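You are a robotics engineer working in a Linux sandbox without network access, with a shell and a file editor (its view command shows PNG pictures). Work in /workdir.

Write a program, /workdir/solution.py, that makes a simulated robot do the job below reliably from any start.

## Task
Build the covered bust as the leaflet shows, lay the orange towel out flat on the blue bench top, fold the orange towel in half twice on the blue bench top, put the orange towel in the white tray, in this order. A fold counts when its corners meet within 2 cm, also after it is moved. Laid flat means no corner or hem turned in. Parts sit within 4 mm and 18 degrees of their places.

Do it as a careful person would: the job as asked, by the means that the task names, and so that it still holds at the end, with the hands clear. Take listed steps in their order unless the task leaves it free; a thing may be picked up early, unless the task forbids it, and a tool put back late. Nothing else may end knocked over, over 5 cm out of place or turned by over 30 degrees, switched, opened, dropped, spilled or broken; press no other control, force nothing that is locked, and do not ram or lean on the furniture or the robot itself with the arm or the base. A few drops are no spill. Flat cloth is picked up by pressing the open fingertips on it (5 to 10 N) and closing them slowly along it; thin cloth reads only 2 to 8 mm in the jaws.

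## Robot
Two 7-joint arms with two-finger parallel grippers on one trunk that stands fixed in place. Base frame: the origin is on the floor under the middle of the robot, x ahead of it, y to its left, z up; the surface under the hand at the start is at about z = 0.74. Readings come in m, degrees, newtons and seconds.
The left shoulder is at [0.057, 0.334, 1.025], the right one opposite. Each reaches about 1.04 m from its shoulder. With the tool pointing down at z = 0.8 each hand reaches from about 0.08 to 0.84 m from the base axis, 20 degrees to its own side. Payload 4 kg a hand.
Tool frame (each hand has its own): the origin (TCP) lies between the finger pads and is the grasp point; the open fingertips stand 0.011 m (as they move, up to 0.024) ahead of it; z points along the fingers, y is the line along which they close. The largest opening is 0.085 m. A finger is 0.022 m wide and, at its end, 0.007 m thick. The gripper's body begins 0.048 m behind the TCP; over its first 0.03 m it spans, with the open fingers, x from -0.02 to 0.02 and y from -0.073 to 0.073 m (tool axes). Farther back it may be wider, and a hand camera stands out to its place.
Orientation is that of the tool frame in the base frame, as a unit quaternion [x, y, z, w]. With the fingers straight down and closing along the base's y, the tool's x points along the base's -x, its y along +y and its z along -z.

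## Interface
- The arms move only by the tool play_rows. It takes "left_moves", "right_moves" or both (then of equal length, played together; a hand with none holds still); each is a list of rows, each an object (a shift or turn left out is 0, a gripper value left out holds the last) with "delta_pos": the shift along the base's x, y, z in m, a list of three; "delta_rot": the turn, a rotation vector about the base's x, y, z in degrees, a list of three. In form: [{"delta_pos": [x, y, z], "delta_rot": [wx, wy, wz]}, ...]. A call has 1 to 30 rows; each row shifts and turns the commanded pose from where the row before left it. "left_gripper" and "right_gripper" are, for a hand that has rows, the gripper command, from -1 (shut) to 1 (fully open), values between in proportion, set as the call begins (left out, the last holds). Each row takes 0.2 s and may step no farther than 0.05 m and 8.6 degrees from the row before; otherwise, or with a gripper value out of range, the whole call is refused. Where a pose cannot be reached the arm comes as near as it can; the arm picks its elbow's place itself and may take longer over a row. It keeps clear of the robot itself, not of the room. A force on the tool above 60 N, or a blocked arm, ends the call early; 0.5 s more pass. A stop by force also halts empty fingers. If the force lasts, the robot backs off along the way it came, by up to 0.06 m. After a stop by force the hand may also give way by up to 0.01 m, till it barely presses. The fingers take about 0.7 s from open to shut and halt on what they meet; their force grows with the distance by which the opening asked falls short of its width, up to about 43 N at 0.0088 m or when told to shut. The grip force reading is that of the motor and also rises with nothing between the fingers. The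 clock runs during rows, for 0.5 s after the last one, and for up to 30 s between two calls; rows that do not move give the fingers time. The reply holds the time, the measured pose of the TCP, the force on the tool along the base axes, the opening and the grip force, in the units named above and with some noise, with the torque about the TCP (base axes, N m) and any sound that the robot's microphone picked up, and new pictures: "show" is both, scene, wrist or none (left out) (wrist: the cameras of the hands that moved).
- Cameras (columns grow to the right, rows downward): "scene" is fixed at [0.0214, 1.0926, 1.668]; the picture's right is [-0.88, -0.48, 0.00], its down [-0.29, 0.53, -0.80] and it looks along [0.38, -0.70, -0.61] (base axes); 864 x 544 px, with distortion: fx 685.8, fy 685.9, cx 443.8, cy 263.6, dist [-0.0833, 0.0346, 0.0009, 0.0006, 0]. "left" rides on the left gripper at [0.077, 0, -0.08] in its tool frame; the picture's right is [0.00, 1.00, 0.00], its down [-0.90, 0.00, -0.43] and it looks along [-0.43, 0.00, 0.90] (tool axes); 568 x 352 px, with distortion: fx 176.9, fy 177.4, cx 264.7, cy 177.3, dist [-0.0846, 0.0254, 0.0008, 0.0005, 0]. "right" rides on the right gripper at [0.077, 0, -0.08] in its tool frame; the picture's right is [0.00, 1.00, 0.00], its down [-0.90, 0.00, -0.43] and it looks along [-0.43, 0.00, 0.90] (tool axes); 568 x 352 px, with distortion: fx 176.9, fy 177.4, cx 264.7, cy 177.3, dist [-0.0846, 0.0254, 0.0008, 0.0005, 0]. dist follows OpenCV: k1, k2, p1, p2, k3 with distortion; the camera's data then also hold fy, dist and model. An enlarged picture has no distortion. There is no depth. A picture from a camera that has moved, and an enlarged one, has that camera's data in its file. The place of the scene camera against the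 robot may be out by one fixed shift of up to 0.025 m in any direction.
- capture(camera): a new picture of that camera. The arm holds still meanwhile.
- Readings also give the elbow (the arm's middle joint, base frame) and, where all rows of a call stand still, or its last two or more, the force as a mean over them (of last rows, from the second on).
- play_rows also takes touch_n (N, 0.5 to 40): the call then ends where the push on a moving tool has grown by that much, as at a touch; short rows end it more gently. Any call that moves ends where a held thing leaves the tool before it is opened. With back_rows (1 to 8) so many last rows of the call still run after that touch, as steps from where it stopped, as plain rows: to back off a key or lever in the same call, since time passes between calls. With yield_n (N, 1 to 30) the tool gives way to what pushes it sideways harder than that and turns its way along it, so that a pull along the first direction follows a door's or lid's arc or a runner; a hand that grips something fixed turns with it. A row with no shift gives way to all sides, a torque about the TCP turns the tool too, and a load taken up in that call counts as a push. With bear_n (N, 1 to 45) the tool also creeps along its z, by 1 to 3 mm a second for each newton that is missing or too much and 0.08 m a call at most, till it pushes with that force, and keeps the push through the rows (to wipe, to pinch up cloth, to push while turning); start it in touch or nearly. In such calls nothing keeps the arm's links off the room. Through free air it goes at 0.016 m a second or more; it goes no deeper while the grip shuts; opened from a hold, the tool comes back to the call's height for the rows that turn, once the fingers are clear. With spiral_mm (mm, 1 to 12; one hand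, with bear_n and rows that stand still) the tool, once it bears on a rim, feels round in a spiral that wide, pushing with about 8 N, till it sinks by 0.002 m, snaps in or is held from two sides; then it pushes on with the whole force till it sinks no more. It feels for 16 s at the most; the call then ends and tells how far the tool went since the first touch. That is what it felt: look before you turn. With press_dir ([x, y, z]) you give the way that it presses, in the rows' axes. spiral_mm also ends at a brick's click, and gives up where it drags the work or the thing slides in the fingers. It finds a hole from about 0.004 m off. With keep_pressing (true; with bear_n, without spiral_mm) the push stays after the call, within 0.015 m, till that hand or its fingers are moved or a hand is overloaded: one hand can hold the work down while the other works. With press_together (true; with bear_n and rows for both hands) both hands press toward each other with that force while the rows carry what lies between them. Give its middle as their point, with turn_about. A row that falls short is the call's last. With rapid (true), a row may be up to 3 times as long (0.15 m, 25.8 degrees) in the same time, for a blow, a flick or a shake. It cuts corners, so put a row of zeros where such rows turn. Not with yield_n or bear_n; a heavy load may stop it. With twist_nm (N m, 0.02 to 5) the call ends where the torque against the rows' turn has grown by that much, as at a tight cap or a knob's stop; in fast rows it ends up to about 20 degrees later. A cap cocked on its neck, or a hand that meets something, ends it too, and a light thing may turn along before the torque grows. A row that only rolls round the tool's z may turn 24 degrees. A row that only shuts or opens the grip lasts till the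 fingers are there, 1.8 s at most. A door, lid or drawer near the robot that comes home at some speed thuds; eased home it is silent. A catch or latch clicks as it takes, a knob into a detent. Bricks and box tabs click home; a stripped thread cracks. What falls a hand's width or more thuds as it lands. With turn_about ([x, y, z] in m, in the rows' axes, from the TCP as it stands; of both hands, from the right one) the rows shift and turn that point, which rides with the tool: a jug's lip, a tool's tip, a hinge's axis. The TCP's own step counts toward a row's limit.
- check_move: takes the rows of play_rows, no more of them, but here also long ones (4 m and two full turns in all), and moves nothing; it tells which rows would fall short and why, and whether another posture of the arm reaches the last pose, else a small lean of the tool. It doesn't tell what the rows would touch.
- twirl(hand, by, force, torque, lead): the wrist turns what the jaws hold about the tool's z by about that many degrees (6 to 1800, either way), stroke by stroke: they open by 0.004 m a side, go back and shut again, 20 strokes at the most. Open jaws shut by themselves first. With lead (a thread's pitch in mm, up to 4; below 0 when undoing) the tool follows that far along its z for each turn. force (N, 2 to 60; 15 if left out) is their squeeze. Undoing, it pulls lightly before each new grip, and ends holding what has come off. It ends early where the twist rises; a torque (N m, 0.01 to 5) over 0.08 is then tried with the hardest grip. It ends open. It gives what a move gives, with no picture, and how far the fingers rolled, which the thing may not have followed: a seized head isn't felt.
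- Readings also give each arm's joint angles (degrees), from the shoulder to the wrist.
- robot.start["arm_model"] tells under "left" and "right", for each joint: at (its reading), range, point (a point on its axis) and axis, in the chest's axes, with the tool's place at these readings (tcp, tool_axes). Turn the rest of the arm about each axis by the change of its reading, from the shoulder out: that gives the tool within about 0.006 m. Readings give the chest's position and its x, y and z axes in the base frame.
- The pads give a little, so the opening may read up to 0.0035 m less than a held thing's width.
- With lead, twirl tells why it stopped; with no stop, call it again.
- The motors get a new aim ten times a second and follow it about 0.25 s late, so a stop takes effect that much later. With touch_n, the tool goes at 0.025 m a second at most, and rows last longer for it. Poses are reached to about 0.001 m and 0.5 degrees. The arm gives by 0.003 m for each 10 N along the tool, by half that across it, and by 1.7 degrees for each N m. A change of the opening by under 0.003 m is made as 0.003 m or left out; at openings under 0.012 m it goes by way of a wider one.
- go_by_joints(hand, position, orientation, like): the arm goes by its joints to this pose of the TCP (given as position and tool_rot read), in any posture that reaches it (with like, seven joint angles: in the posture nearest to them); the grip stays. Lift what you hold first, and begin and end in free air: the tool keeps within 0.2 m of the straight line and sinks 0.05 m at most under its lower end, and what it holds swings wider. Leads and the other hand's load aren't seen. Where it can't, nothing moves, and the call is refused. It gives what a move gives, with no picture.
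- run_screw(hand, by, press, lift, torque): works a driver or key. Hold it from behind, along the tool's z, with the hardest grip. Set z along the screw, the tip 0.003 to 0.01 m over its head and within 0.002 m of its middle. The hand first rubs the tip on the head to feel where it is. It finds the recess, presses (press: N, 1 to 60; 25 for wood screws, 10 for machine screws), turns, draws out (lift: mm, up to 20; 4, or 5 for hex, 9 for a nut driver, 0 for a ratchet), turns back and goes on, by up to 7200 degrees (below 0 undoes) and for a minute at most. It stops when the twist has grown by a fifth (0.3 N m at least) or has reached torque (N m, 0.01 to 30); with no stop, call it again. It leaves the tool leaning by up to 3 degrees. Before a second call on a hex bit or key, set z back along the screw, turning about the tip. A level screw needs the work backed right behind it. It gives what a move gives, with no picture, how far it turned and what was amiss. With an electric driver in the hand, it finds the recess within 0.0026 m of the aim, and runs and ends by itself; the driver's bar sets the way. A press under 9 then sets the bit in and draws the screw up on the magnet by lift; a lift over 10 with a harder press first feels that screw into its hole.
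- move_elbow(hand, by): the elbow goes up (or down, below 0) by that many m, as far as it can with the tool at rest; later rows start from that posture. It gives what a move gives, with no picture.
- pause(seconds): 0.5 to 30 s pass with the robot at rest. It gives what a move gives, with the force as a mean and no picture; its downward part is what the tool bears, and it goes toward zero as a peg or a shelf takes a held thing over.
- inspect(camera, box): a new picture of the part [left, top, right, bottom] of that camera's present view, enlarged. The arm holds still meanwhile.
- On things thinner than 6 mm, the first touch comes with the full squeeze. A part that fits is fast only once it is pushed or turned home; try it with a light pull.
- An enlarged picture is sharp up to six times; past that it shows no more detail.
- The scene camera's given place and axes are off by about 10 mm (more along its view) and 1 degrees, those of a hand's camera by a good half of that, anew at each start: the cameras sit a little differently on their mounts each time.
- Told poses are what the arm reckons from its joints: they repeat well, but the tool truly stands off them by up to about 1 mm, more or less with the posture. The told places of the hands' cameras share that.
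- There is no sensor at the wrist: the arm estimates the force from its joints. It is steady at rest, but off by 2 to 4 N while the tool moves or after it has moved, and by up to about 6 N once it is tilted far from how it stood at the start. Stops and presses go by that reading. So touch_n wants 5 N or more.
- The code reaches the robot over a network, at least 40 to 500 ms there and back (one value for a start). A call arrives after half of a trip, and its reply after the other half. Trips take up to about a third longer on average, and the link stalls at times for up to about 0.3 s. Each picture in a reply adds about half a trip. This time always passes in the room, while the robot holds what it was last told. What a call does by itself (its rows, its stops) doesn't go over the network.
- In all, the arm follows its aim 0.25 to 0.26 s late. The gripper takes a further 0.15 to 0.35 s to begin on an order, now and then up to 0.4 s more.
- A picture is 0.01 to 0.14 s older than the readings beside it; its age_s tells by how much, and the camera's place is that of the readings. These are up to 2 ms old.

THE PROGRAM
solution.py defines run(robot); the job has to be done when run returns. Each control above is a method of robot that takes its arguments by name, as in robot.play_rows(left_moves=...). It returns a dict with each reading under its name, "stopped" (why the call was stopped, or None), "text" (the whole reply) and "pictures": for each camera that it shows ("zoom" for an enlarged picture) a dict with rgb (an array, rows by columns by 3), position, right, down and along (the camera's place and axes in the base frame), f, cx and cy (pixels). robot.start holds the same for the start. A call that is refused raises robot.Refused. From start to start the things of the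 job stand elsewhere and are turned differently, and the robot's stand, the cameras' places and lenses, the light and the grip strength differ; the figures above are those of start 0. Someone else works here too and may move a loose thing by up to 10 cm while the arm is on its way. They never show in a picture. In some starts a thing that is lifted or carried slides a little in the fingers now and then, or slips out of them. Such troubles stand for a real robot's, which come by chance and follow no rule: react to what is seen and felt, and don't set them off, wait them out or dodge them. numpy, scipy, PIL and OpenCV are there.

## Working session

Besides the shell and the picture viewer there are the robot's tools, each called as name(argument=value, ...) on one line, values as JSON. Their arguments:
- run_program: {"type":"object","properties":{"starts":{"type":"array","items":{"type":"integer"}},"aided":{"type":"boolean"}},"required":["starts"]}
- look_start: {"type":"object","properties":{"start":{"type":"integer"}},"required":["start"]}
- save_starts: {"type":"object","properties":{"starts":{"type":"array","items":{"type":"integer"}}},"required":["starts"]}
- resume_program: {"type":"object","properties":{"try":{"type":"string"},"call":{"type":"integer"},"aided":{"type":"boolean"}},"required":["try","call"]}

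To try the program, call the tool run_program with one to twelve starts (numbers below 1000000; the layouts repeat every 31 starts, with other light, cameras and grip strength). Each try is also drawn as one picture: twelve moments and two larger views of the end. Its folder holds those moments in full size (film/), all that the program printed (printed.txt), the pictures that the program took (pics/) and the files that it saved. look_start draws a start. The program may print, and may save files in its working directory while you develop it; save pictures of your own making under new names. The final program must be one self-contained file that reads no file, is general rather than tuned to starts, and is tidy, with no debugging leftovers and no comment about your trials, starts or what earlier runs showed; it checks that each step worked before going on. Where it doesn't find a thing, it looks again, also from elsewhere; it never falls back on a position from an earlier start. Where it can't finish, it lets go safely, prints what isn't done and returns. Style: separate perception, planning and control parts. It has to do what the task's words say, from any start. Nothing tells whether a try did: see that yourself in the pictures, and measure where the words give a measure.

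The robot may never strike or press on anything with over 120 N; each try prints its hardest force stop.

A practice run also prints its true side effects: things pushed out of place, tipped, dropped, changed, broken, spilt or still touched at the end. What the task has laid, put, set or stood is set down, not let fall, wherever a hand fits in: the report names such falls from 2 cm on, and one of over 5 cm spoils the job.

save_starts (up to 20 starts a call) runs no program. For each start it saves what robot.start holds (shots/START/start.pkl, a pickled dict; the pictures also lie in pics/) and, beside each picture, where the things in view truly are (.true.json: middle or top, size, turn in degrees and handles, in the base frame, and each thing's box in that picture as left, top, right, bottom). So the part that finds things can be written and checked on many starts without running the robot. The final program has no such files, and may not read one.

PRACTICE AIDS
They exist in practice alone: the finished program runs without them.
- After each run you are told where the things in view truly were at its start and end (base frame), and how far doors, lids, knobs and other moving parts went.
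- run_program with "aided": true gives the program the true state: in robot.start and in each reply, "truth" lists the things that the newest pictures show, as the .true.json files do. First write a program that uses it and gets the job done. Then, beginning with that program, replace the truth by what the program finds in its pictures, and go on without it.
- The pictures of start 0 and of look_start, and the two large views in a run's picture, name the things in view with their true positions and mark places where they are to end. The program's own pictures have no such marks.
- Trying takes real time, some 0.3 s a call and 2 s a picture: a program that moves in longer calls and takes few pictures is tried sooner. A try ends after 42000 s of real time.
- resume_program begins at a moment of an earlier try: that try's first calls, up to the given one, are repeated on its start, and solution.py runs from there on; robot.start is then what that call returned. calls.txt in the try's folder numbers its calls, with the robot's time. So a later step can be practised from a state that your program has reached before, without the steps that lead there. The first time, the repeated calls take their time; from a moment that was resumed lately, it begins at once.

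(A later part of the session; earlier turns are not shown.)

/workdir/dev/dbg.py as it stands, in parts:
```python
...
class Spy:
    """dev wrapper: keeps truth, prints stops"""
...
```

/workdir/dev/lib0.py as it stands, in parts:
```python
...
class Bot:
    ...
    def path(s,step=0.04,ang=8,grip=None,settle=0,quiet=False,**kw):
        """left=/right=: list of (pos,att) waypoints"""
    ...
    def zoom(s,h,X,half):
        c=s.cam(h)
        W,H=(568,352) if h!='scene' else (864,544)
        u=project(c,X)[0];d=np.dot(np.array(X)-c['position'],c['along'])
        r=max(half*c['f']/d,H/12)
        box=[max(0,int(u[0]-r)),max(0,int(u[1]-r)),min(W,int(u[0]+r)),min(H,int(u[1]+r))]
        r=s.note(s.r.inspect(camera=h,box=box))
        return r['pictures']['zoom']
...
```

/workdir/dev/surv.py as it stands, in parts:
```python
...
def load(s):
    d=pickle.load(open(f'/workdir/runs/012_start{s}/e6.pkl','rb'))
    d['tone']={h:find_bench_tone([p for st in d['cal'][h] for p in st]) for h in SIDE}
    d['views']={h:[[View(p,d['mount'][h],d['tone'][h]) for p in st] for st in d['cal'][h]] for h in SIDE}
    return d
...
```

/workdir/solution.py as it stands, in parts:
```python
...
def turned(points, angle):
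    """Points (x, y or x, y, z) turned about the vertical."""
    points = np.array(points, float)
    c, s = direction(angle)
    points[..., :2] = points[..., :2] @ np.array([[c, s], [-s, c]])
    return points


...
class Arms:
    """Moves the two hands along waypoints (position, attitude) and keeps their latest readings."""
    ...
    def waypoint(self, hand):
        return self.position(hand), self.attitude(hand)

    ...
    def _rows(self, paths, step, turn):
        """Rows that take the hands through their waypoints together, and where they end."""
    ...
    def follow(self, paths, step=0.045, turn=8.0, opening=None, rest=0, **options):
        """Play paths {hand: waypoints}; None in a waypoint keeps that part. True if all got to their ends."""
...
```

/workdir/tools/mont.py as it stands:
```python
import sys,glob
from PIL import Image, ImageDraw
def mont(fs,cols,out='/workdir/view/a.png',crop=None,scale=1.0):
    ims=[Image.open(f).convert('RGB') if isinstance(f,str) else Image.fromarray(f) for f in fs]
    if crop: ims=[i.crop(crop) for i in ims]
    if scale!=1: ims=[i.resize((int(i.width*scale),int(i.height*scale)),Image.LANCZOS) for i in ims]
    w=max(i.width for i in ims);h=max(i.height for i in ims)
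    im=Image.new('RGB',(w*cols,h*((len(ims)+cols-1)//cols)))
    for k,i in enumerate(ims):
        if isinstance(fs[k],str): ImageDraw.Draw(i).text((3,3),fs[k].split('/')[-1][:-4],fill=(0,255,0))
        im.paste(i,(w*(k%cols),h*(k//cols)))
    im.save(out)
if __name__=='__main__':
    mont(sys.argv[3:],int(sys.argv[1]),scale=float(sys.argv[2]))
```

run_program(starts=[0,1,3,4,5,6,7,8,9,10,11,12], aided=true)

```text
start 0: the program ran to its end; ended at 194 s after 133 calls; force stops 0; side effects: none; picture: runs/014_start0/film.png
truly, at the start (base frame, m): walnut plinth middle [0.505, 0.332, 0.761], turned -121.0 degrees; grey bust neck middle [0.436, 0.429, 0.772], turned 59.0 degrees; grey bust head middle [0.427, 0.18, 0.773], turned -22.0 degrees; clear dust cover middle [0.668, 0.507, 0.825], turned 28.0 degrees; orange towel middle [0.556, -0.039, 0.758], its own corners [[0.532, 0.002, 0.741], [0.645, 0.035, 0.761], [0.614, -0.051, 0.775], [0.482, -0.156, 0.741]], 30% lying open; blue bench top top [0.72, 0.0, 0.74], turned -90.0 degrees; white tray top [0.56, -0.37, 0.744], turned -90.0 degrees; bust stand middle [0.665, 0.29, 0.757], turned -90.0 degrees; white tray middle [0.56, -0.37, 0.755], turned -90.0 degrees
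truly, at the end (base frame, m): walnut plinth middle [0.661, 0.267, 0.781], turned -91.0 degrees; grey bust neck middle [0.661, 0.272, 0.814], turned -90.0 degrees; grey bust head middle [0.661, 0.297, 0.863], turned -91.0 degrees; clear dust cover middle [0.663, 0.288, 0.839], turned 25.0 degrees; orange towel middle [0.556, -0.039, 0.758], its own corners [[0.532, 0.002, 0.741], [0.645, 0.035, 0.761], [0.614, -0.051, 0.775], [0.482, -0.156, 0.741]], 30% lying open; blue bench top top [0.72, 0.0, 0.74], turned -90.0 degrees; white tray top [0.56, -0.37, 0.744], turned -90.0 degrees; bust stand middle [0.662, 0.289, 0.757], turned -92.0 degrees; white tray middle [0.56, -0.37, 0.755], turned -90.0 degrees; leaflet middle [0.894, -0.023, 0.873], turned -91.0 degrees

start 1: the program ran to its end; ended at 110 s after 113 calls; force stops 0; side effects: none; picture: runs/014_start1/film.png
truly, at the start (base frame, m): walnut plinth middle [0.424, 0.153, 0.761], turned -116.0 degrees; grey bust neck middle [0.521, 0.388, 0.772], turned -122.0 degrees; grey bust head middle [0.532, 0.096, 0.773], turned 123.0 degrees; clear dust cover middle [0.708, 0.323, 0.825], turned -138.0 degrees; orange towel middle [0.571, -0.214, 0.759], its own corners [[0.532, -0.182, 0.741], [0.63, -0.111, 0.754], [0.62, -0.21, 0.769], [0.516, -0.348, 0.741]], 30% lying open; blue bench top top [0.72, -0.15, 0.74], turned -90.0 degrees; white tray top [0.56, -0.52, 0.744], turned -90.0 degrees; bust stand middle [0.665, 0.14, 0.757], turned -90.0 degrees; white tray middle [0.56, -0.52, 0.755], turned -90.0 degrees; leaflet middle [0.876, -0.218, 0.873], turned -78.0 degrees
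truly, at the end (base frame, m): walnut plinth middle [0.665, 0.118, 0.781], turned -91.0 degrees; grey bust neck middle [0.665, 0.124, 0.814], turned -91.0 degrees; grey bust head middle [0.508, 0.217, 0.754], turned -132.0 degrees; clear dust cover middle [0.708, 0.323, 0.825], turned -138.0 degrees; orange towel middle [0.571, -0.214, 0.759], its own corners [[0.532, -0.182, 0.741], [0.63, -0.111, 0.754], [0.62, -0.21, 0.769], [0.516, -0.348, 0.741]], 30% lying open; blue bench top top [0.72, -0.15, 0.74], turned -90.0 degrees; white tray top [0.56, -0.52, 0.744], turned -90.0 degrees; bust stand middle [0.665, 0.14, 0.757], turned -90.0 degrees; white tray middle [0.56, -0.52, 0.755], turned -90.0 degrees
Trouble('the head was not found')

start 3: the program ran to its end; ended at 104 s after 100 calls; force stops 0; side effects: none; picture: runs/014_start3/film.png
truly, at the start (base frame, m): walnut plinth middle [0.504, 0.395, 0.761], turned -114.0 degrees; grey bust neck middle [0.469, 0.294, 0.772], turned 137.0 degrees; grey bust head middle [0.494, 0.187, 0.773], turned 116.0 degrees; clear dust cover middle [0.636, 0.362, 0.825], turned -97.0 degrees; orange towel middle [0.568, -0.152, 0.757], its own corners [[0.524, -0.119, 0.741], [0.623, -0.063, 0.752], [0.652, -0.154, 0.789], [0.509, -0.29, 0.741]], 34% lying open; blue bench top top [0.72, -0.1, 0.74], turned -90.0 degrees; white tray top [0.56, -0.47, 0.744], turned -90.0 degrees; bust stand middle [0.665, 0.19, 0.757], turned -90.0 degrees; white tray middle [0.56, -0.47, 0.755], turned -90.0 degrees; leaflet middle [0.859, -0.215, 0.873], turned -96.0 degrees
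truly, at the end (base frame, m): walnut plinth middle [0.638, 0.207, 0.781], turned -96.0 degrees; grey bust neck middle [0.47, 0.222, 0.76], turned 145.0 degrees; grey bust head middle [0.516, 0.122, 0.773], turned 48.0 degrees; clear dust cover middle [0.636, 0.362, 0.825], turned -97.0 degrees; orange towel middle [0.568, -0.152, 0.757], its own corners [[0.524, -0.119, 0.741], [0.623, -0.063, 0.752], [0.652, -0.154, 0.789], [0.509, -0.29, 0.741]], 34% lying open; blue bench top top [0.72, -0.1, 0.74], turned -90.0 degrees; white tray top [0.56, -0.47, 0.744], turned -90.0 degrees; white tray middle [0.56, -0.47, 0.755], turned -90.0 degrees; bust stand middle [0.665, 0.19, 0.757], turned -90.0 degrees
Trouble('the neck was not found')

start 4: the program ran to its end; ended at 203 s after 135 calls; force stops 0; side effects: none; picture: runs/014_start4/film.png
truly, at the start (base frame, m): walnut plinth middle [0.52, 0.414, 0.761], turned 36.0 degrees; grey bust neck middle [0.529, 0.272, 0.772], turned 62.0 degrees; grey bust head middle [0.59, 0.171, 0.773], turned 95.0 degrees; clear dust cover middle [0.729, 0.473, 0.825], turned -143.0 degrees; orange towel middle [0.665, -0.067, 0.759], its own corners [[0.633, -0.01, 0.741], [0.769, -0.003, 0.756], [0.706, -0.095, 0.756], [0.555, -0.161, 0.741]], 31% lying open; blue bench top top [0.77, -0.05, 0.74], turned -90.0 degrees; white tray top [0.61, -0.42, 0.744], turned -90.0 degrees; bust stand middle [0.715, 0.24, 0.757], turned -90.0 degrees; white tray middle [0.61, -0.42, 0.755], turned -90.0 degrees
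truly, at the end (base frame, m): walnut plinth middle [0.716, 0.218, 0.781], turned -1.0 degrees; grey bust neck middle [0.716, 0.224, 0.814], turned -91.0 degrees; grey bust head middle [0.715, 0.25, 0.863], turned -90.0 degrees; clear dust cover middle [0.716, 0.241, 0.839], turned -143.0 degrees; orange towel middle [0.665, -0.067, 0.759], its own corners [[0.633, -0.01, 0.741], [0.769, -0.003, 0.756], [0.706, -0.095, 0.756], [0.555, -0.161, 0.741]], 31% lying open; blue bench top top [0.77, -0.05, 0.74], turned -90.0 degrees; white tray top [0.61, -0.42, 0.744], turned -90.0 degrees; bust stand middle [0.715, 0.24, 0.757], turned -90.0 degrees; white tray middle [0.61, -0.42, 0.755], turned -90.0 degrees; leaflet middle [0.944, -0.09, 0.873], turned -96.0 degrees

start 5: the program ran to its end; ended at 188 s after 134 calls; force stops 0; side effects: none; picture: runs/014_start5/film.png
truly, at the start (base frame, m): walnut plinth middle [0.495, 0.329, 0.761], turned -165.0 degrees; grey bust neck middle [0.598, 0.328, 0.772], turned -34.0 degrees; grey bust head middle [0.536, 0.19, 0.773], turned 81.0 degrees; clear dust cover middle [0.644, 0.464, 0.825], turned -102.0 degrees; orange towel middle [0.654, -0.065, 0.758], its own corners [[0.619, -0.019, 0.741], [0.747, 0.034, 0.756], [0.72, -0.073, 0.77], [0.588, -0.175, 0.741]], 32% lying open; blue bench top top [0.77, -0.05, 0.74], turned -90.0 degrees; white tray top [0.61, -0.42, 0.744], turned -90.0 degrees; bust stand middle [0.715, 0.24, 0.757], turned -90.0 degrees; white tray middle [0.61, -0.42, 0.755], turned -90.0 degrees; leaflet middle [0.903, -0.102, 0.873], turned -82.0 degrees
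truly, at the end (base frame, m): walnut plinth middle [0.715, 0.218, 0.781], turned 179.0 degrees; grey bust neck middle [0.715, 0.223, 0.814], turned -90.0 degrees; grey bust head middle [0.714, 0.25, 0.863], turned -90.0 degrees; clear dust cover middle [0.713, 0.239, 0.839], turned -102.0 degrees; orange towel middle [0.654, -0.065, 0.758], its own corners [[0.619, -0.019, 0.741], [0.747, 0.034, 0.756], [0.72, -0.073, 0.77], [0.588, -0.175, 0.741]], 32% lying open; blue bench top top [0.77, -0.05, 0.74], turned -90.0 degrees; white tray top [0.61, -0.42, 0.744], turned -90.0 degrees; bust stand middle [0.715, 0.24, 0.757], turned -90.0 degrees; white tray middle [0.61, -0.42, 0.755], turned -90.0 degrees; leaflet middle [0.903, -0.102, 0.873], turned -82.0 degrees

start 6: the program ran to its end; ended at 202 s after 141 calls; force stops 0; side effects: none; picture: runs/014_start6/film.png
truly, at the start (base frame, m): walnut plinth middle [0.42, 0.542, 0.761], turned -26.0 degrees; grey bust neck middle [0.59, 0.495, 0.772], turned 21.0 degrees; grey bust head middle [0.543, 0.291, 0.773], turned -93.0 degrees; clear dust cover middle [0.74, 0.471, 0.825], turned 166.0 degrees; orange towel middle [0.669, -0.003, 0.76], its own corners [[0.632, 0.027, 0.741], [0.718, 0.101, 0.759], [0.723, -0.003, 0.758], [0.605, -0.134, 0.741]], 30% lying open; blue bench top top [0.72, 0.0, 0.74], turned -90.0 degrees; white tray top [0.56, -0.37, 0.744], turned -90.0 degrees; bust stand middle [0.665, 0.29, 0.757], turned -90.0 degrees; white tray middle [0.56, -0.37, 0.755], turned -90.0 degrees
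truly, at the end (base frame, m): walnut plinth middle [0.666, 0.268, 0.781], turned -1.0 degrees; grey bust neck middle [0.665, 0.274, 0.814], turned -91.0 degrees; grey bust head middle [0.666, 0.3, 0.863], turned -91.0 degrees; clear dust cover middle [0.664, 0.288, 0.839], turned 165.0 degrees; orange towel middle [0.669, -0.003, 0.76], its own corners [[0.632, 0.027, 0.741], [0.718, 0.101, 0.759], [0.723, -0.003, 0.758], [0.605, -0.134, 0.741]], 30% lying open; white tray top [0.56, -0.37, 0.744], turned -90.0 degrees; bust stand middle [0.665, 0.29, 0.757], turned -90.0 degrees; white tray middle [0.56, -0.37, 0.755], turned -90.0 degrees

start 7: the program ran to its end; ended at 206 s after 135 calls; force stops 0; side effects: none; picture: runs/014_start7/film.png
truly, at the start (base frame, m): walnut plinth middle [0.468, 0.316, 0.761], turned -23.0 degrees; grey bust neck middle [0.47, 0.124, 0.772], turned 58.0 degrees; grey bust head middle [0.375, 0.281, 0.773], turned 15.0 degrees; clear dust cover middle [0.48, 0.551, 0.825], turned -32.0 degrees; orange towel middle [0.527, -0.008, 0.758], its own corners [[0.485, 0.047, 0.742], [0.625, 0.079, 0.754], [0.577, -0.034, 0.746], [0.442, -0.11, 0.741]], 31% lying open; blue bench top top [0.67, 0.05, 0.74], turned -90.0 degrees; white tray top [0.51, -0.32, 0.744], turned -90.0 degrees; bust stand middle [0.615, 0.34, 0.757], turned -90.0 degrees; white tray middle [0.51, -0.32, 0.755], turned -90.0 degrees
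truly, at the end (base frame, m): walnut plinth middle [0.615, 0.317, 0.781], turned 0.0 degrees; grey bust neck middle [0.614, 0.322, 0.814], turned -91.0 degrees; grey bust head middle [0.614, 0.347, 0.863], turned -91.0 degrees; clear dust cover middle [0.615, 0.339, 0.839], turned -31.0 degrees; orange towel middle [0.527, -0.008, 0.758], its own corners [[0.485, 0.047, 0.742], [0.625, 0.079, 0.754], [0.577, -0.034, 0.746], [0.442, -0.11, 0.741]], 31% lying open; blue bench top top [0.67, 0.05, 0.74], turned -90.0 degrees; white tray top [0.51, -0.32, 0.744], turned -90.0 degrees; bust stand middle [0.615, 0.34, 0.757], turned -90.0 degrees; white tray middle [0.51, -0.32, 0.755], turned -90.0 degrees

start 8: the program ran to its end; ended at 197 s after 134 calls; force stops 0; side effects: none; picture: runs/014_start8/film.png
truly, at the start (base frame, m): walnut plinth middle [0.509, 0.326, 0.761], turned 104.0 degrees; grey bust neck middle [0.6, 0.34, 0.772], turned -108.0 degrees; grey bust head middle [0.464, 0.158, 0.773], turned 123.0 degrees; clear dust cover middle [0.707, 0.463, 0.825], turned 5.0 degrees; orange towel middle [0.634, -0.067, 0.76], its own corners [[0.614, -0.021, 0.741], [0.73, -0.023, 0.762], [0.661, -0.086, 0.776], [0.519, -0.152, 0.741]], 29% lying open; blue bench top top [0.77, 0.0, 0.74], turned -90.0 degrees; white tray top [0.61, -0.37, 0.744], turned -90.0 degrees; bust stand middle [0.715, 0.29, 0.757], turned -90.0 degrees
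truly, at the end (base frame, m): walnut plinth middle [0.715, 0.267, 0.781], turned 179.0 degrees; grey bust neck middle [0.714, 0.272, 0.814], turned -91.0 degrees; grey bust head middle [0.518, 0.333, 0.754], turned 41.0 degrees; clear dust cover middle [0.715, 0.291, 0.839], turned 5.0 degrees; orange towel middle [0.634, -0.067, 0.76], its own corners [[0.614, -0.021, 0.741], [0.73, -0.023, 0.762], [0.661, -0.086, 0.776], [0.519, -0.152, 0.741]], 29% lying open; blue bench top top [0.77, 0.0, 0.74], turned -90.0 degrees; white tray top [0.61, -0.37, 0.744], turned -90.0 degrees; bust stand middle [0.715, 0.29, 0.757], turned -90.0 degrees; white tray middle [0.61, -0.37, 0.755], turned -90.0 degrees

start 9: the program ran to its end; ended at 159 s after 134 calls; force stops 0; side effects: none; picture: runs/014_start9/film.png
truly, at the start (base frame, m): walnut plinth middle [0.552, 0.253, 0.761], turned -163.0 degrees; grey bust neck middle [0.596, 0.389, 0.772], turned 78.0 degrees; grey bust head middle [0.575, 0.111, 0.773], turned -65.0 degrees; clear dust cover middle [0.735, 0.426, 0.825], turned -176.0 degrees; orange towel middle [0.629, -0.119, 0.758], its own corners [[0.608, -0.066, 0.741], [0.75, -0.051, 0.751], [0.694, -0.164, 0.759], [0.528, -0.199, 0.741]], 33% lying open; blue bench top top [0.77, -0.05, 0.74], turned -90.0 degrees; white tray top [0.61, -0.42, 0.744], turned -90.0 degrees; bust stand middle [0.715, 0.24, 0.757], turned -90.0 degrees; white tray middle [0.61, -0.42, 0.755], turned -90.0 degrees
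truly, at the end (base frame, m): walnut plinth middle [0.716, 0.218, 0.781], turned 179.0 degrees; grey bust neck middle [0.716, 0.224, 0.814], turned -92.0 degrees; grey bust head middle [0.717, 0.25, 0.863], turned -91.0 degrees; clear dust cover middle [0.716, 0.238, 0.839], turned -177.0 degrees; orange towel middle [0.629, -0.119, 0.758], its own corners [[0.608, -0.066, 0.741], [0.75, -0.051, 0.751], [0.694, -0.164, 0.759], [0.528, -0.199, 0.741]], 33% lying open; blue bench top top [0.77, -0.05, 0.74], turned -90.0 degrees; white tray top [0.61, -0.42, 0.744], turned -90.0 degrees; bust stand middle [0.715, 0.24, 0.757], turned -90.0 degrees; white tray middle [0.61, -0.42, 0.755], turned -90.0 degrees

start 10: the program ran to its end; ended at 165 s after 133 calls; force stops 0; side effects: none; picture: runs/014_start10/film.png
truly, at the start (base frame, m): walnut plinth middle [0.436, 0.472, 0.761], turned -32.0 degrees; grey bust neck middle [0.614, 0.114, 0.772], turned -28.0 degrees; grey bust head middle [0.477, 0.072, 0.773], turned 123.0 degrees; clear dust cover middle [0.721, 0.448, 0.825], turned 96.0 degrees; orange towel middle [0.652, -0.021, 0.756], its own corners [[0.615, 0.015, 0.741], [0.714, 0.072, 0.753], [0.715, -0.016, 0.748], [0.584, -0.163, 0.741]], 33% lying open; white tray top [0.56, -0.37, 0.744], turned -90.0 degrees; bust stand middle [0.665, 0.29, 0.757], turned -90.0 degrees; white tray middle [0.56, -0.37, 0.755], turned -90.0 degrees
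truly, at the end (base frame, m): walnut plinth middle [0.664, 0.269, 0.781], turned -1.0 degrees; grey bust neck middle [0.664, 0.274, 0.814], turned -90.0 degrees; grey bust head middle [0.663, 0.3, 0.863], turned -90.0 degrees; clear dust cover middle [0.665, 0.291, 0.839], turned 95.0 degrees; orange towel middle [0.652, -0.021, 0.756], its own corners [[0.615, 0.015, 0.741], [0.714, 0.072, 0.753], [0.715, -0.016, 0.748], [0.584, -0.163, 0.741]], 33% lying open; blue bench top top [0.72, 0.0, 0.74], turned -90.0 degrees; white tray top [0.56, -0.37, 0.744], turned -90.0 degrees; bust stand middle [0.665, 0.29, 0.757], turned -90.0 degrees; white tray middle [0.56, -0.37, 0.755], turned -90.0 degrees; leaflet middle [0.941, 0.074, 0.873], turned -85.0 degrees

start 11: the program ran to its end; ended at 179 s after 133 calls; force stops 0; side effects: none; picture: runs/014_start11/film.png
truly, at the start (base frame, m): walnut plinth middle [0.427, 0.291, 0.761], turned -64.0 degrees; grey bust neck middle [0.509, 0.335, 0.772], turned -102.0 degrees; grey bust head middle [0.476, 0.161, 0.773], turned -6.0 degrees; clear dust cover middle [0.632, 0.376, 0.825], turned 82.0 degrees; orange towel middle [0.659, -0.127, 0.758], its own corners [[0.638, -0.073, 0.741], [0.754, -0.086, 0.767], [0.705, -0.148, 0.751], [0.541, -0.203, 0.741]], 29% lying open; blue bench top top [0.72, -0.1, 0.74], turned -90.0 degrees; white tray top [0.56, -0.47, 0.744], turned -90.0 degrees; bust stand middle [0.665, 0.19, 0.757], turned -90.0 degrees
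truly, at the end (base frame, m): walnut plinth middle [0.666, 0.168, 0.781], turned -2.0 degrees; grey bust neck middle [0.666, 0.174, 0.814], turned -93.0 degrees; grey bust head middle [0.667, 0.2, 0.863], turned -91.0 degrees; clear dust cover middle [0.666, 0.19, 0.839], turned 81.0 degrees; orange towel middle [0.659, -0.127, 0.758], its own corners [[0.638, -0.073, 0.741], [0.754, -0.086, 0.767], [0.705, -0.148, 0.751], [0.541, -0.203, 0.741]], 29% lying open; blue bench top top [0.72, -0.1, 0.74], turned -90.0 degrees; white tray top [0.56, -0.47, 0.744], turned -90.0 degrees; bust stand middle [0.665, 0.19, 0.757], turned -90.0 degrees; white tray middle [0.56, -0.47, 0.755], turned -90.0 degrees; leaflet middle [0.893, -0.147, 0.873], turned -106.0 degrees

start 12: the program ran to its end; ended at 215 s after 134 calls; force stops 0; side effects: none; picture: runs/014_start12/film.png
truly, at the start (base frame, m): walnut plinth middle [0.419, 0.492, 0.761], turned -64.0 degrees; grey bust neck middle [0.528, 0.168, 0.772], turned 89.0 degrees; grey bust head middle [0.481, 0.315, 0.773], turned -29.0 degrees; clear dust cover middle [0.592, 0.48, 0.825], turned -163.0 degrees; orange towel middle [0.557, -0.023, 0.758], its own corners [[0.512, 0.022, 0.741], [0.629, 0.066, 0.753], [0.609, -0.052, 0.789], [0.476, -0.15, 0.741]], 32% lying open; blue bench top top [0.67, 0.0, 0.74], turned -90.0 degrees; white tray top [0.51, -0.37, 0.744], turned -90.0 degrees; bust stand middle [0.615, 0.29, 0.757], turned -90.0 degrees
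truly, at the end (base frame, m): walnut plinth middle [0.615, 0.269, 0.781], turned -91.0 degrees; grey bust neck middle [0.614, 0.274, 0.814], turned -91.0 degrees; grey bust head middle [0.614, 0.3, 0.863], turned -91.0 degrees; clear dust cover middle [0.615, 0.288, 0.839], turned -164.0 degrees; orange towel middle [0.557, -0.023, 0.758], its own corners [[0.512, 0.022, 0.741], [0.629, 0.066, 0.753], [0.609, -0.052, 0.789], [0.476, -0.15, 0.741]], 32% lying open; blue bench top top [0.67, 0.0, 0.74], turned -90.0 degrees; white tray top [0.51, -0.37, 0.744], turned -90.0 degrees; bust stand middle [0.615, 0.29, 0.757], turned -90.0 degrees; white tray middle [0.51, -0.37, 0.755], turned -90.0 degrees
```

```bash
cd /workdir; for s in 1 3 8; do echo == $s; grep -v "located\|nose\|grasp\|refit\|^ *File\|^    " runs/014_start$s/log.txt | cut -c1-120 | tail -14; done; echo; for s in 0 4 5 6 7 9 10 11 12; do echo $s $(grep -c spiral runs/014_start$s/log.txt) $(grep -c "LOST\|left the" runs/014_start$s/log.txt) $(tail -1 runs/014_start$s/log.txt); done; python3 - <<'EOF'
import sys,glob,json;sys.path[:0]=['tools']
from mont import mont
fs=[]
for s in(4,9):
    for j in sorted(glob.glob(f'runs/014_start{s}/pics/*zoom.json')):
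        d=json.load(open(j));d=d.get('camera',d)
        if d['along'][2]>-0.8 and int(j.split('/')[-1][:3])>100: fs.append(j[:-4]+'png')
mont(fs[:2]+[sorted(glob.glob(f'runs/014_start{s}/pics/*zoom.png'))[-2] for s in(1,3)],2)
EOF
```

```text
== 1
#86 t76 carried True neck true-est [0.2 2.3] z -0 yaw -0.2 tilt 1 | w 37.1 F [-0.7, 0.2, -0.9] j7 66
#87 t78 down [-0.3  0.1  1.1] | w 37.1 F [0.0, 1.2, -0.5] j7 65
#88 t80 pressed [ 0.7 -0.1 -0.2] | w 37.1 F [-2.4, 2.4, 11.9] j7 65
#90 t82 released neck true-est [0.2 2.3] z 0 yaw -0.2 tilt 0 | w 58.1 F [0.3, 0.5, 0.6] j7 65
#93 t86 peg [ 0.1 -0.5] | w 58.1 F [-0.5, 0.5, -0.4] j7 74
#102 t98 gripped head true-est [1.7 0.7] z 0 yaw -0.3 tilt 0 | w 40.1 F [0.4, 1.4, 0.1] j7 25
  STOP 99.8 stopped in row 5 (left hand): the held thing left the tool
#104 t100 carried False head true-est [-169.1   72.9] z -136 yaw -40.9 tilt 94 | w 0.0 F [0.3, 1.9, -0.6] j7 26
#104 t100 LOST | w 0.0 F [0.3, 1.9, -0.6] j7 26
#107 t104 peg [-0.1 -0.6] | w 59.8 F [-0.5, 0.6, -1.6] j7 43
Traceback (most recent call last):
<run_path>.Trouble: the head was not found

113.24569416046143
== 3
#70 t57 down [-26.2  38.9 120.3] | w 46.1 F [-0.5, -0.3, 3.0] j7 -139
#71 t70 spiral | w 46.1 F [0.7, 0.3, 3.9] j7 -144
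#71 t70 pressed [-25.8  39.1  40.5] | w 46.1 F [0.7, 0.3, 3.9] j7 -144
#73 t72 released plinth true-est [-25.9  39.1] z 0 yaw -4.8 tilt 0 | w 66.0 F [0.7, 0.3, 4.2] j7 -144
#80 t77 peg [-2.5  6.7] | w 66.0 F [1.2, -1.7, 2.5] j7 -135
#89 t92 gripped neck true-est [ 0.9 -0.5] z 0 yaw 0.9 tilt 0 | w 37.2 F [0.5, -0.3, 2.1] j7 -30
  STOP 94.2 stopped in row 6 (left hand): the held thing left the tool
#91 t94 carried False neck true-est [-200.9   53.3] z -85 yaw -120.8 tilt 88 | w 0.0 F [-1.4, 2.7, 0.1] j7 -38
#91 t94 LOST | w 0.0 F [-1.4, 2.7, 0.1] j7 -38
#94 t98 peg [-0.9  2.7] | w 58.8 F [0.3, 1.5, 0.5] j7 -21
Traceback (most recent call last):
<run_path>.Trouble: the neck was not found

110.8421938419342
== 8
#94 t108 peg [-1.3 -0.5] | w 58.0 F [-0.5, 0.7, -1.1] j7 74
#103 t122 gripped head true-est [ 2.6 -1.1] z 0 yaw -1.1 tilt 0 | w 39.9 F [-0.8, -1.6, -0.1] j7 -24
#106 t130 carried True head true-est [-0.  4.] z 0 yaw 0.1 tilt 1 | w 39.9 F [-1.1, -0.9, -2.1] j7 -108
  STOP 132.3 stopped in row 7 (left hand): the force on the tool changed by as much as was asked
#107 t132 down [ 0.4  1.3 16.6] | w 39.9 F [-0.3, -2.7, -0.7] j7 -110
#108 t150 spiral | w 39.9 F [-0.4, -1.5, 5.4] j7 -110
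#108 t150 pressed [ 0.2  5.7 17.3] | w 39.9 F [-0.4, -1.5, 5.4] j7 -110
#110 t152 released head true-est [-180.2   63.8] z -109 yaw 132.1 tilt 96 | w 60.1 F [-0.5, -0.7, -2.0] j7 -110
#126 t176 gripped cover None | w 27.5 F [-1.0, 0.5, 0.2] j7 -18
#128 t180 carried True cover true-est [0.  1.4] z -1 yaw 0.0 tilt 1 | w 27.5 F [0.2, 0.3, -3.7] j7 -22
#130 t190 down [-0.6  0.5 -0.1] | w 27.5 F [0.5, -0.6, -3.3] j7 -34
#131 t192 pressed [ 0.1  0.6 -0.5] | w 27.5 F [-3.1, 0.9, 10.1] j7 -34
#133 t195 released cover true-est [1.  0.4] z 0 yaw 0.0 tilt 0 | w 60.9 F [0.0, 0.5, -0.9] j7 -34
202.18625330924988

0 1 0 193.03642797470093
4 0 0 187.7859926223755
5 0 0 184.41036248207092
6 0 0 190.51910614967346
7 0 0 185.14150881767273
9 0 0 157.9499490261078
10 1 0 179.00098848342896
11 3 0 176.66275119781494
12 0 0 185.6419234275818
```

View /workdir/view/a.png

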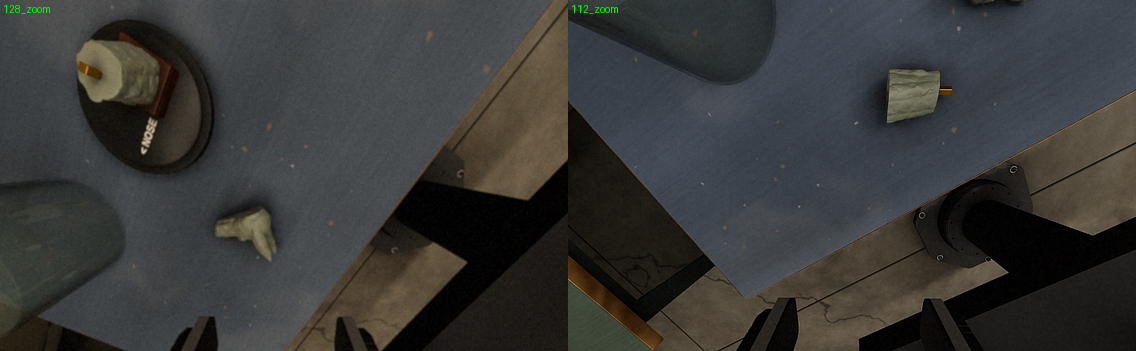

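```bash
cd /workdir && sed -n 1,14p runs/014_start3/log.txt | cut -c1-130; echo; grep -h "carried\|released\|down\|pressed\|peg" runs/014_start{8,11}/log.txt | cut -c1-90; python3 - <<'EOF'
import sys,glob,json;sys.path[:0]=['tools']
from mont import mont
fs=[]
for s in(4,9):
    for j in sorted(glob.glob(f'runs/014_start{s}/pics/*zoom.json'))[-12:]:
        d=json.load(open(j))
        if d['position'][2]<0.99 and abs(d['along'][2])<0.8 and abs(d['along'][0])>0.5: fs.append(j[:-4]+'png')
print(fs)
mont(fs[:2],2)
EOF
```

```text
#57 t35 nose 88.77778261617611 | w 85.2 F [-0.1, 1.4, 0.3] j7 42
#57 t35 located stand true-est [0.7 0.7] z 0 yaw 1.2 tilt 0 | w 85.2 F [-0.1, 1.4, 0.3] j7 42
#57 t35 peg [0.  0.4] | w 85.2 F [-0.1, 1.4, 0.3] j7 42
#59 t37 located plinth true-est [ 1.9 -0.3] z 0 yaw -0.1 tilt 0 | w 85.2 F [-0.9, 0.8, -0.6] j7 52
#59 t37 grasp [270.   0.  24.] gap 0.008 | w 85.2 F [-0.9, 0.8, -0.6] j7 52
#61 t44 refit plinth true-est [ 1.6 -0.6] z 0 yaw -0.2 tilt 0 | w 66.5 F [-0.2, -0.7, 0.8] j7 -134
#63 t46 refit plinth true-est [ 1.8 -0.7] z 0 yaw 0.2 tilt 0 | w 66.5 F [1.0, -0.2, 2.4] j7 -142
#66 t49 gripped plinth true-est [1.5 0.1] z 0 yaw -0.1 tilt 0 | w 46.1 F [1.9, 0.8, 2.0] j7 -143
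#68 t54 carried False plinth true-est [-30.9  44.1] z 118 yaw -3.8 tilt 1 | w 46.1 F [0.2, -0.6, 0.5] j7 -136
#68 t54 refit stand true-est [ 0.8 -0.6] z 0 yaw 1.2 tilt 0 | w 46.1 F [0.2, -0.6, 0.5] j7 -136
#70 t57 down [-26.2  38.9 120.3] | w 46.1 F [-0.5, -0.3, 3.0] j7 -139
#71 t70 spiral | w 46.1 F [0.7, 0.3, 3.9] j7 -144
#71 t70 pressed [-25.8  39.1  40.5] | w 46.1 F [0.7, 0.3, 3.9] j7 -144
#73 t72 released plinth true-est [-25.9  39.1] z 0 yaw -4.8 tilt 0 | w 66.0 F [0.7, 0.3, 4.2] j7 -144

#57 t43 peg [-0.2  0.3] | w 85.3 F [0.3, -0.7, -1.6] j7 58
#68 t63 carried True plinth true-est [-1.4  0.4] z -3 yaw -0.0 tilt 0 | w 46.0 F [-0.4, -0
#69 t66 down [ 1.5 -0.4  2.5] | w 46.0 F [4.1, -1.3, 1.9] j7 -111
#70 t67 pressed [ 1.8 -0.7  2.4] | w 46.0 F [0.6, -0.3, 10.9] j7 -111
#72 t70 released plinth true-est [ 0.6 -0.6] z 0 yaw -0.0 tilt 0 | w 65.9 F [1.3, -0.8, 0.
#75 t75 peg [-0.5 -0.5] | w 65.9 F [-1.1, -0.2, -2.2] j7 -116
#87 t96 carried True neck true-est [-1.  -0.7] z -1 yaw 0.2 tilt 1 | w 37.2 F [-0.8, -0.7,
#88 t99 down [ 0.9 -0.8  0.7] | w 37.2 F [2.1, 0.3, 1.4] j7 57
#89 t101 pressed [ 0.8 -0.7  0.6] | w 37.2 F [0.8, -0.2, 11.7] j7 57
#91 t104 released neck true-est [ 1.  -0.7] z 0 yaw 0.2 tilt 0 | w 58.0 F [-0.2, 0.5, 0.9]
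#94 t108 peg [-1.3 -0.5] | w 58.0 F [-0.5, 0.7, -1.1] j7 74
#106 t130 carried True head true-est [-0.  4.] z 0 yaw 0.1 tilt 1 | w 39.9 F [-1.1, -0.9, 
#107 t132 down [ 0.4  1.3 16.6] | w 39.9 F [-0.3, -2.7, -0.7] j7 -110
#108 t150 pressed [ 0.2  5.7 17.3] | w 39.9 F [-0.4, -1.5, 5.4] j7 -110
#110 t152 released head true-est [-180.2   63.8] z -109 yaw 132.1 tilt 96 | w 60.1 F [-0.5
#128 t180 carried True cover true-est [0.  1.4] z -1 yaw 0.0 tilt 1 | w 27.5 F [0.2, 0.3, 
#130 t190 down [-0.6  0.5 -0.1] | w 27.5 F [0.5, -0.6, -3.3] j7 -34
#131 t192 pressed [ 0.1  0.6 -0.5] | w 27.5 F [-3.1, 0.9, 10.1] j7 -34
#133 t195 released cover true-est [1.  0.4] z 0 yaw 0.0 tilt 0 | w 60.9 F [0.0, 0.5, -0.9]
#57 t40 peg [-0.1  0.2] | w 85.1 F [1.2, -0.5, 0.4] j7 52
#68 t58 carried True plinth true-est [ 0.9 -2.4] z 0 yaw -0.1 tilt 0 | w 46.1 F [-0.2, 0.9
#69 t60 down [-0.   0.5 11.8] | w 46.1 F [-0.3, 0.1, 1.3] j7 57
#70 t64 pressed [-0.6  0.9 -0.3] | w 46.1 F [-1.0, 0.3, 1.3] j7 57
#72 t66 released plinth true-est [-1.1 -1.4] z 0 yaw -0.1 tilt 0 | w 65.9 F [-0.7, -0.1, 1
#75 t70 peg [ 0.5 -0.3] | w 65.9 F [0.7, 0.0, 0.7] j7 70
#87 t91 carried True neck true-est [ 0.2 -1.4] z -1 yaw -1.0 tilt 1 | w 37.1 F [-1.4, 0.7,
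#88 t93 down [ 0.  -0.1 18. ] | w 37.1 F [-1.0, 0.2, -0.3] j7 -120
#89 t98 pressed [-0.7 -1.1  0.5] | w 37.1 F [-0.7, 0.2, 0.6] j7 -121
#91 t100 released neck true-est [-0.7 -2.4] z 0 yaw -0.0 tilt 0 | w 57.9 F [-0.1, 0.2, 0.0
#94 t104 peg [ 0.8 -2.9] | w 57.9 F [-0.8, 0.4, 2.0] j7 -112
#105 t124 carried True head true-est [0.6 2. ] z 0 yaw 0.4 tilt 1 | w 40.0 F [0.0, 0.4, 0.
#106 t126 down [-0.3 -1.3 14.1] | w 40.0 F [-1.4, 0.9, 0.7] j7 56
#107 t130 pressed [ 0.2 -0.9  0.4] | w 40.0 F [-0.3, 0.5, 0.1] j7 56
#109 t132 released head true-est [-0.4  1. ] z -0 yaw 0.4 tilt 0 | w 60.0 F [-0.2, 0.5, -0
#127 t164 carried True cover true-est [-0.7 -0.3] z 0 yaw 0.0 tilt 0 | w 27.5 F [0.0, 1.3,
#129 t173 down [0.2 0.7 0.3] | w 27.5 F [-1.2, 0.4, -0.7] j7 52
#130 t175 pressed [-0.4 -0.2 -0.1] | w 27.5 F [-4.4, 0.8, 9.5] j7 52
#132 t178 released cover true-est [-0.7 -0.3] z 0 yaw 0.0 tilt 0 | w 60.5 F [-0.1, 0.1, 0.
[]Traceback (most recent call last):
  File "<stdin>", line 9, in <module>
  File "/workdir/tools/mont.py", line 7, in mont
    w=max(i.width for i in ims);h=max(i.height for i in ims)
ValueError: max() iterable argument is empty
```

View /workdir/view/a.png

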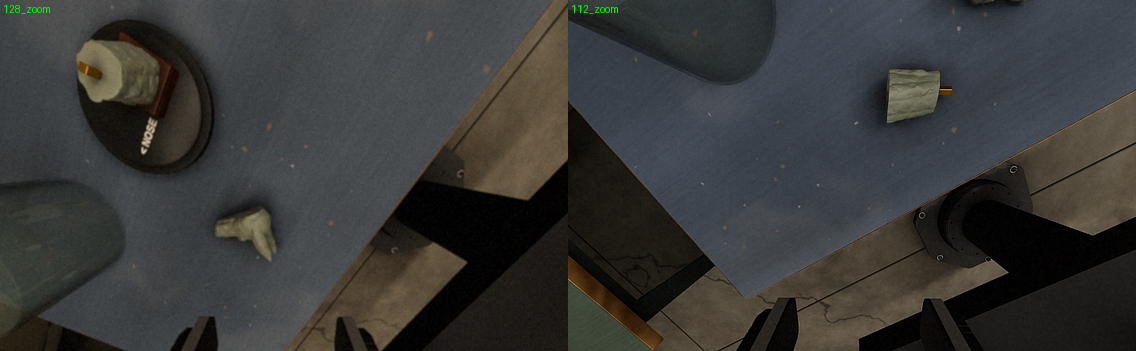

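```bash
cd /workdir && sed -n 64,72p runs/014_start3/calls.txt | cut -c1-400; ls runs/014_start4/pics/*zoom.png | tail -10 | tr '\n' ' '; python3 tools/mont.py 3 0.8 $(ls runs/014_start4/pics/*zoom.png | tail -8 | head -1) $(ls runs/014_start9/pics/*zoom.png | tail -8 | head -1) runs/014_start3/film/*{06,07}*.png; ls runs/014_start3/film
```

```text
64 47.6 s play_rows
65 49.4 s play_rows
66 49.5 s inspect
67 53.9 s play_rows
68 54.0 s inspect
69 55.7 s play_rows
70 57.3 s play_rows
71 69.9 s play_rows
72 72.1 s play_rows
runs/014_start4/pics/128_zoom.png runs/014_start4/pics/132_zoom.png runs/014_start4/pics/138_zoom.png runs/014_start4/pics/141_zoom.png runs/014_start4/pics/143_zoom.png runs/014_start4/pics/146_zoom.png runs/014_start4/pics/148_zoom.png runs/014_start4/pics/152_zoom.png runs/014_start4/pics/154_zoom.png runs/014_start4/pics/160_zoom.png 00_0s.png
01_6s.png
02_17s.png
03_22s.png
04_35s.png
05_44s.png
06_56s.png
07_70s.png
08_86s.png
09_92s.png
10_104s.png
11_104s.png
```

View /workdir/view/a.png

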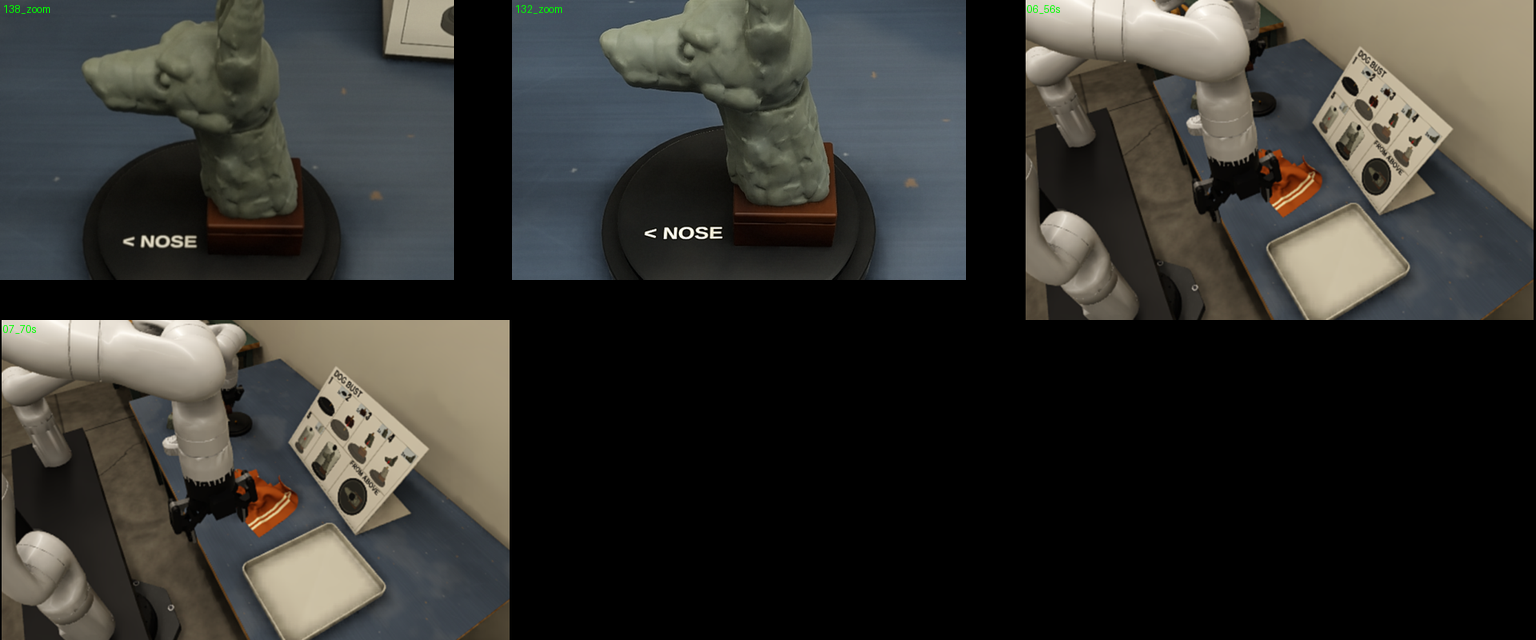

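```bash
cd /workdir && cat > dev/b2.py <<'EOF'
def run(robot):
    A=Arms(Spy(robot));A.yaw['left']=330
    print(A.waypoint('left'),A.reading['left_joint angles'],A.reading['left_elbow'])
    p,a=A.waypoint('left')
    path=[(p+[0,0,0.17],a),(np.array([0.665,0.168,p[2]+0.17]),np.r_[a[0]-66,turned(a[1:],-66)]),(np.array([0.665,0.168,0.82]),None)]
    rows,_=A._rows({'left':path},0.045,8)
    r=robot.check_move(left_moves=rows['left']);print(r)
    A.follow({'left':path});print(A.reading['text'][:700])
    rows,_=A._rows({'left':[(np.array([0.6,0.3,0.8]),[180,-50,0])]},0.5,80)
    r=robot.check_move(left_moves=rows['left']);print(r)
EOF
cat src/*.py dev/dbg.py dev/b2.py > solution.py
```

```text
(no output)
```

resume_program(try="runs/014_start3", call=65)

```text
start 3: the program ran to its end; ended at 55 s after 7 calls; force stops 0; side effects: bu socle is still touched; picture: runs/015_start3/film.png
truly, at the start (base frame, m): walnut plinth middle [0.504, 0.395, 0.761], turned -114.0 degrees; grey bust neck middle [0.469, 0.294, 0.772], turned 137.0 degrees; grey bust head middle [0.494, 0.187, 0.773], turned 116.0 degrees; clear dust cover middle [0.636, 0.362, 0.825], turned -97.0 degrees; orange towel middle [0.568, -0.152, 0.757], its own corners [[0.524, -0.119, 0.741], [0.623, -0.063, 0.752], [0.652, -0.154, 0.789], [0.509, -0.29, 0.741]], 34% lying open; blue bench top top [0.72, -0.1, 0.74], turned -90.0 degrees; white tray top [0.56, -0.47, 0.744], turned -90.0 degrees; bust stand middle [0.665, 0.19, 0.757], turned -90.0 degrees; white tray middle [0.56, -0.47, 0.755], turned -90.0 degrees; leaflet middle [0.859, -0.215, 0.873], turned -96.0 degrees
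truly, at the end (base frame, m): walnut plinth middle [0.666, 0.167, 0.814], turned -180.0 degrees; grey bust neck middle [0.469, 0.294, 0.772], turned 137.0 degrees; clear dust cover middle [0.636, 0.362, 0.825], turned -97.0 degrees; orange towel middle [0.568, -0.152, 0.757], its own corners [[0.524, -0.119, 0.741], [0.623, -0.063, 0.752], [0.652, -0.154, 0.789], [0.509, -0.29, 0.741]], 34% lying open; blue bench top top [0.72, -0.1, 0.74], turned -90.0 degrees; white tray top [0.56, -0.47, 0.744], turned -90.0 degrees; bust stand middle [0.665, 0.19, 0.757], turned -90.0 degrees; white tray middle [0.56, -0.47, 0.755], turned -90.0 degrees; leaflet middle [0.859, -0.215, 0.873], turned -96.0 degrees
(array([0.5, 0.4, 0.8]), array([245.9,   9.9,  22.3])) [157.5, -48.8, 140.8, 118.1, 83.1, 51.6, -143.1] [0.3571, 0.4349, 1.3051]
{'stopped': None, 'text': 'every row is in reach', 'every row is in reach': '', 'pictures': {}}
time_s: 55.1
left_position: [0.6651, 0.1669, 0.8197]
left_tool_rot: [0.978, 0.001, 0.21, 0.0]
left_force: [1.5, 0.0, -1.1]
left_torque: [0.13, 0.19, -0.03]
left_width: 0.0461
left_finger_force: 41.3
left_joint angles: [165.0, -57.5, 123.0, 94.7, 82.5, 50.6, -76.2]
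left_elbow: [0.4039, 0.407, 1.255]
right_position: [0.3614, -0.4199, 1.0507]
right_tool_rot: [0.708, 0.706, 0.001, 0.002]
right_force: [0.6, -0.8, 0.5]
right_torque: [0.14, -0.02, -0.06]
right_width: 0.0852
right_finger_force: 0.1
right_joint angles: [-40.5, 2.3, -24.6, 103.6, 1.1, 74.0, 105.5]
right_elbow: [0.0673, -0.344, 1.4448]
left joints allow a turn about the tool's z of: [250.0, -110.0]
chest position: [-0.0, -0.0001, 1.024
{'stopped': None, 'text': 'left hand would fall short: row 1 (row 1: joint 1, 6 at its end (1 is at the shoulder); short by 0.033 m and 17.0 degrees; no clear posture reaches the last pose from here; it does with the tool turned by [0.0, -30.0, 0.0] degrees about the base axes)', 'left hand would fall short': 'row 1 (row 1: joint 1, 6 at its end (1 is at the shoulder); short by 0.033 m and 17.0 degrees; no clear posture reaches the last pose from here; it does with the tool turned by [0.0, -30.0, 0.0] degrees about the base axes)', 'pictures': {}}
```

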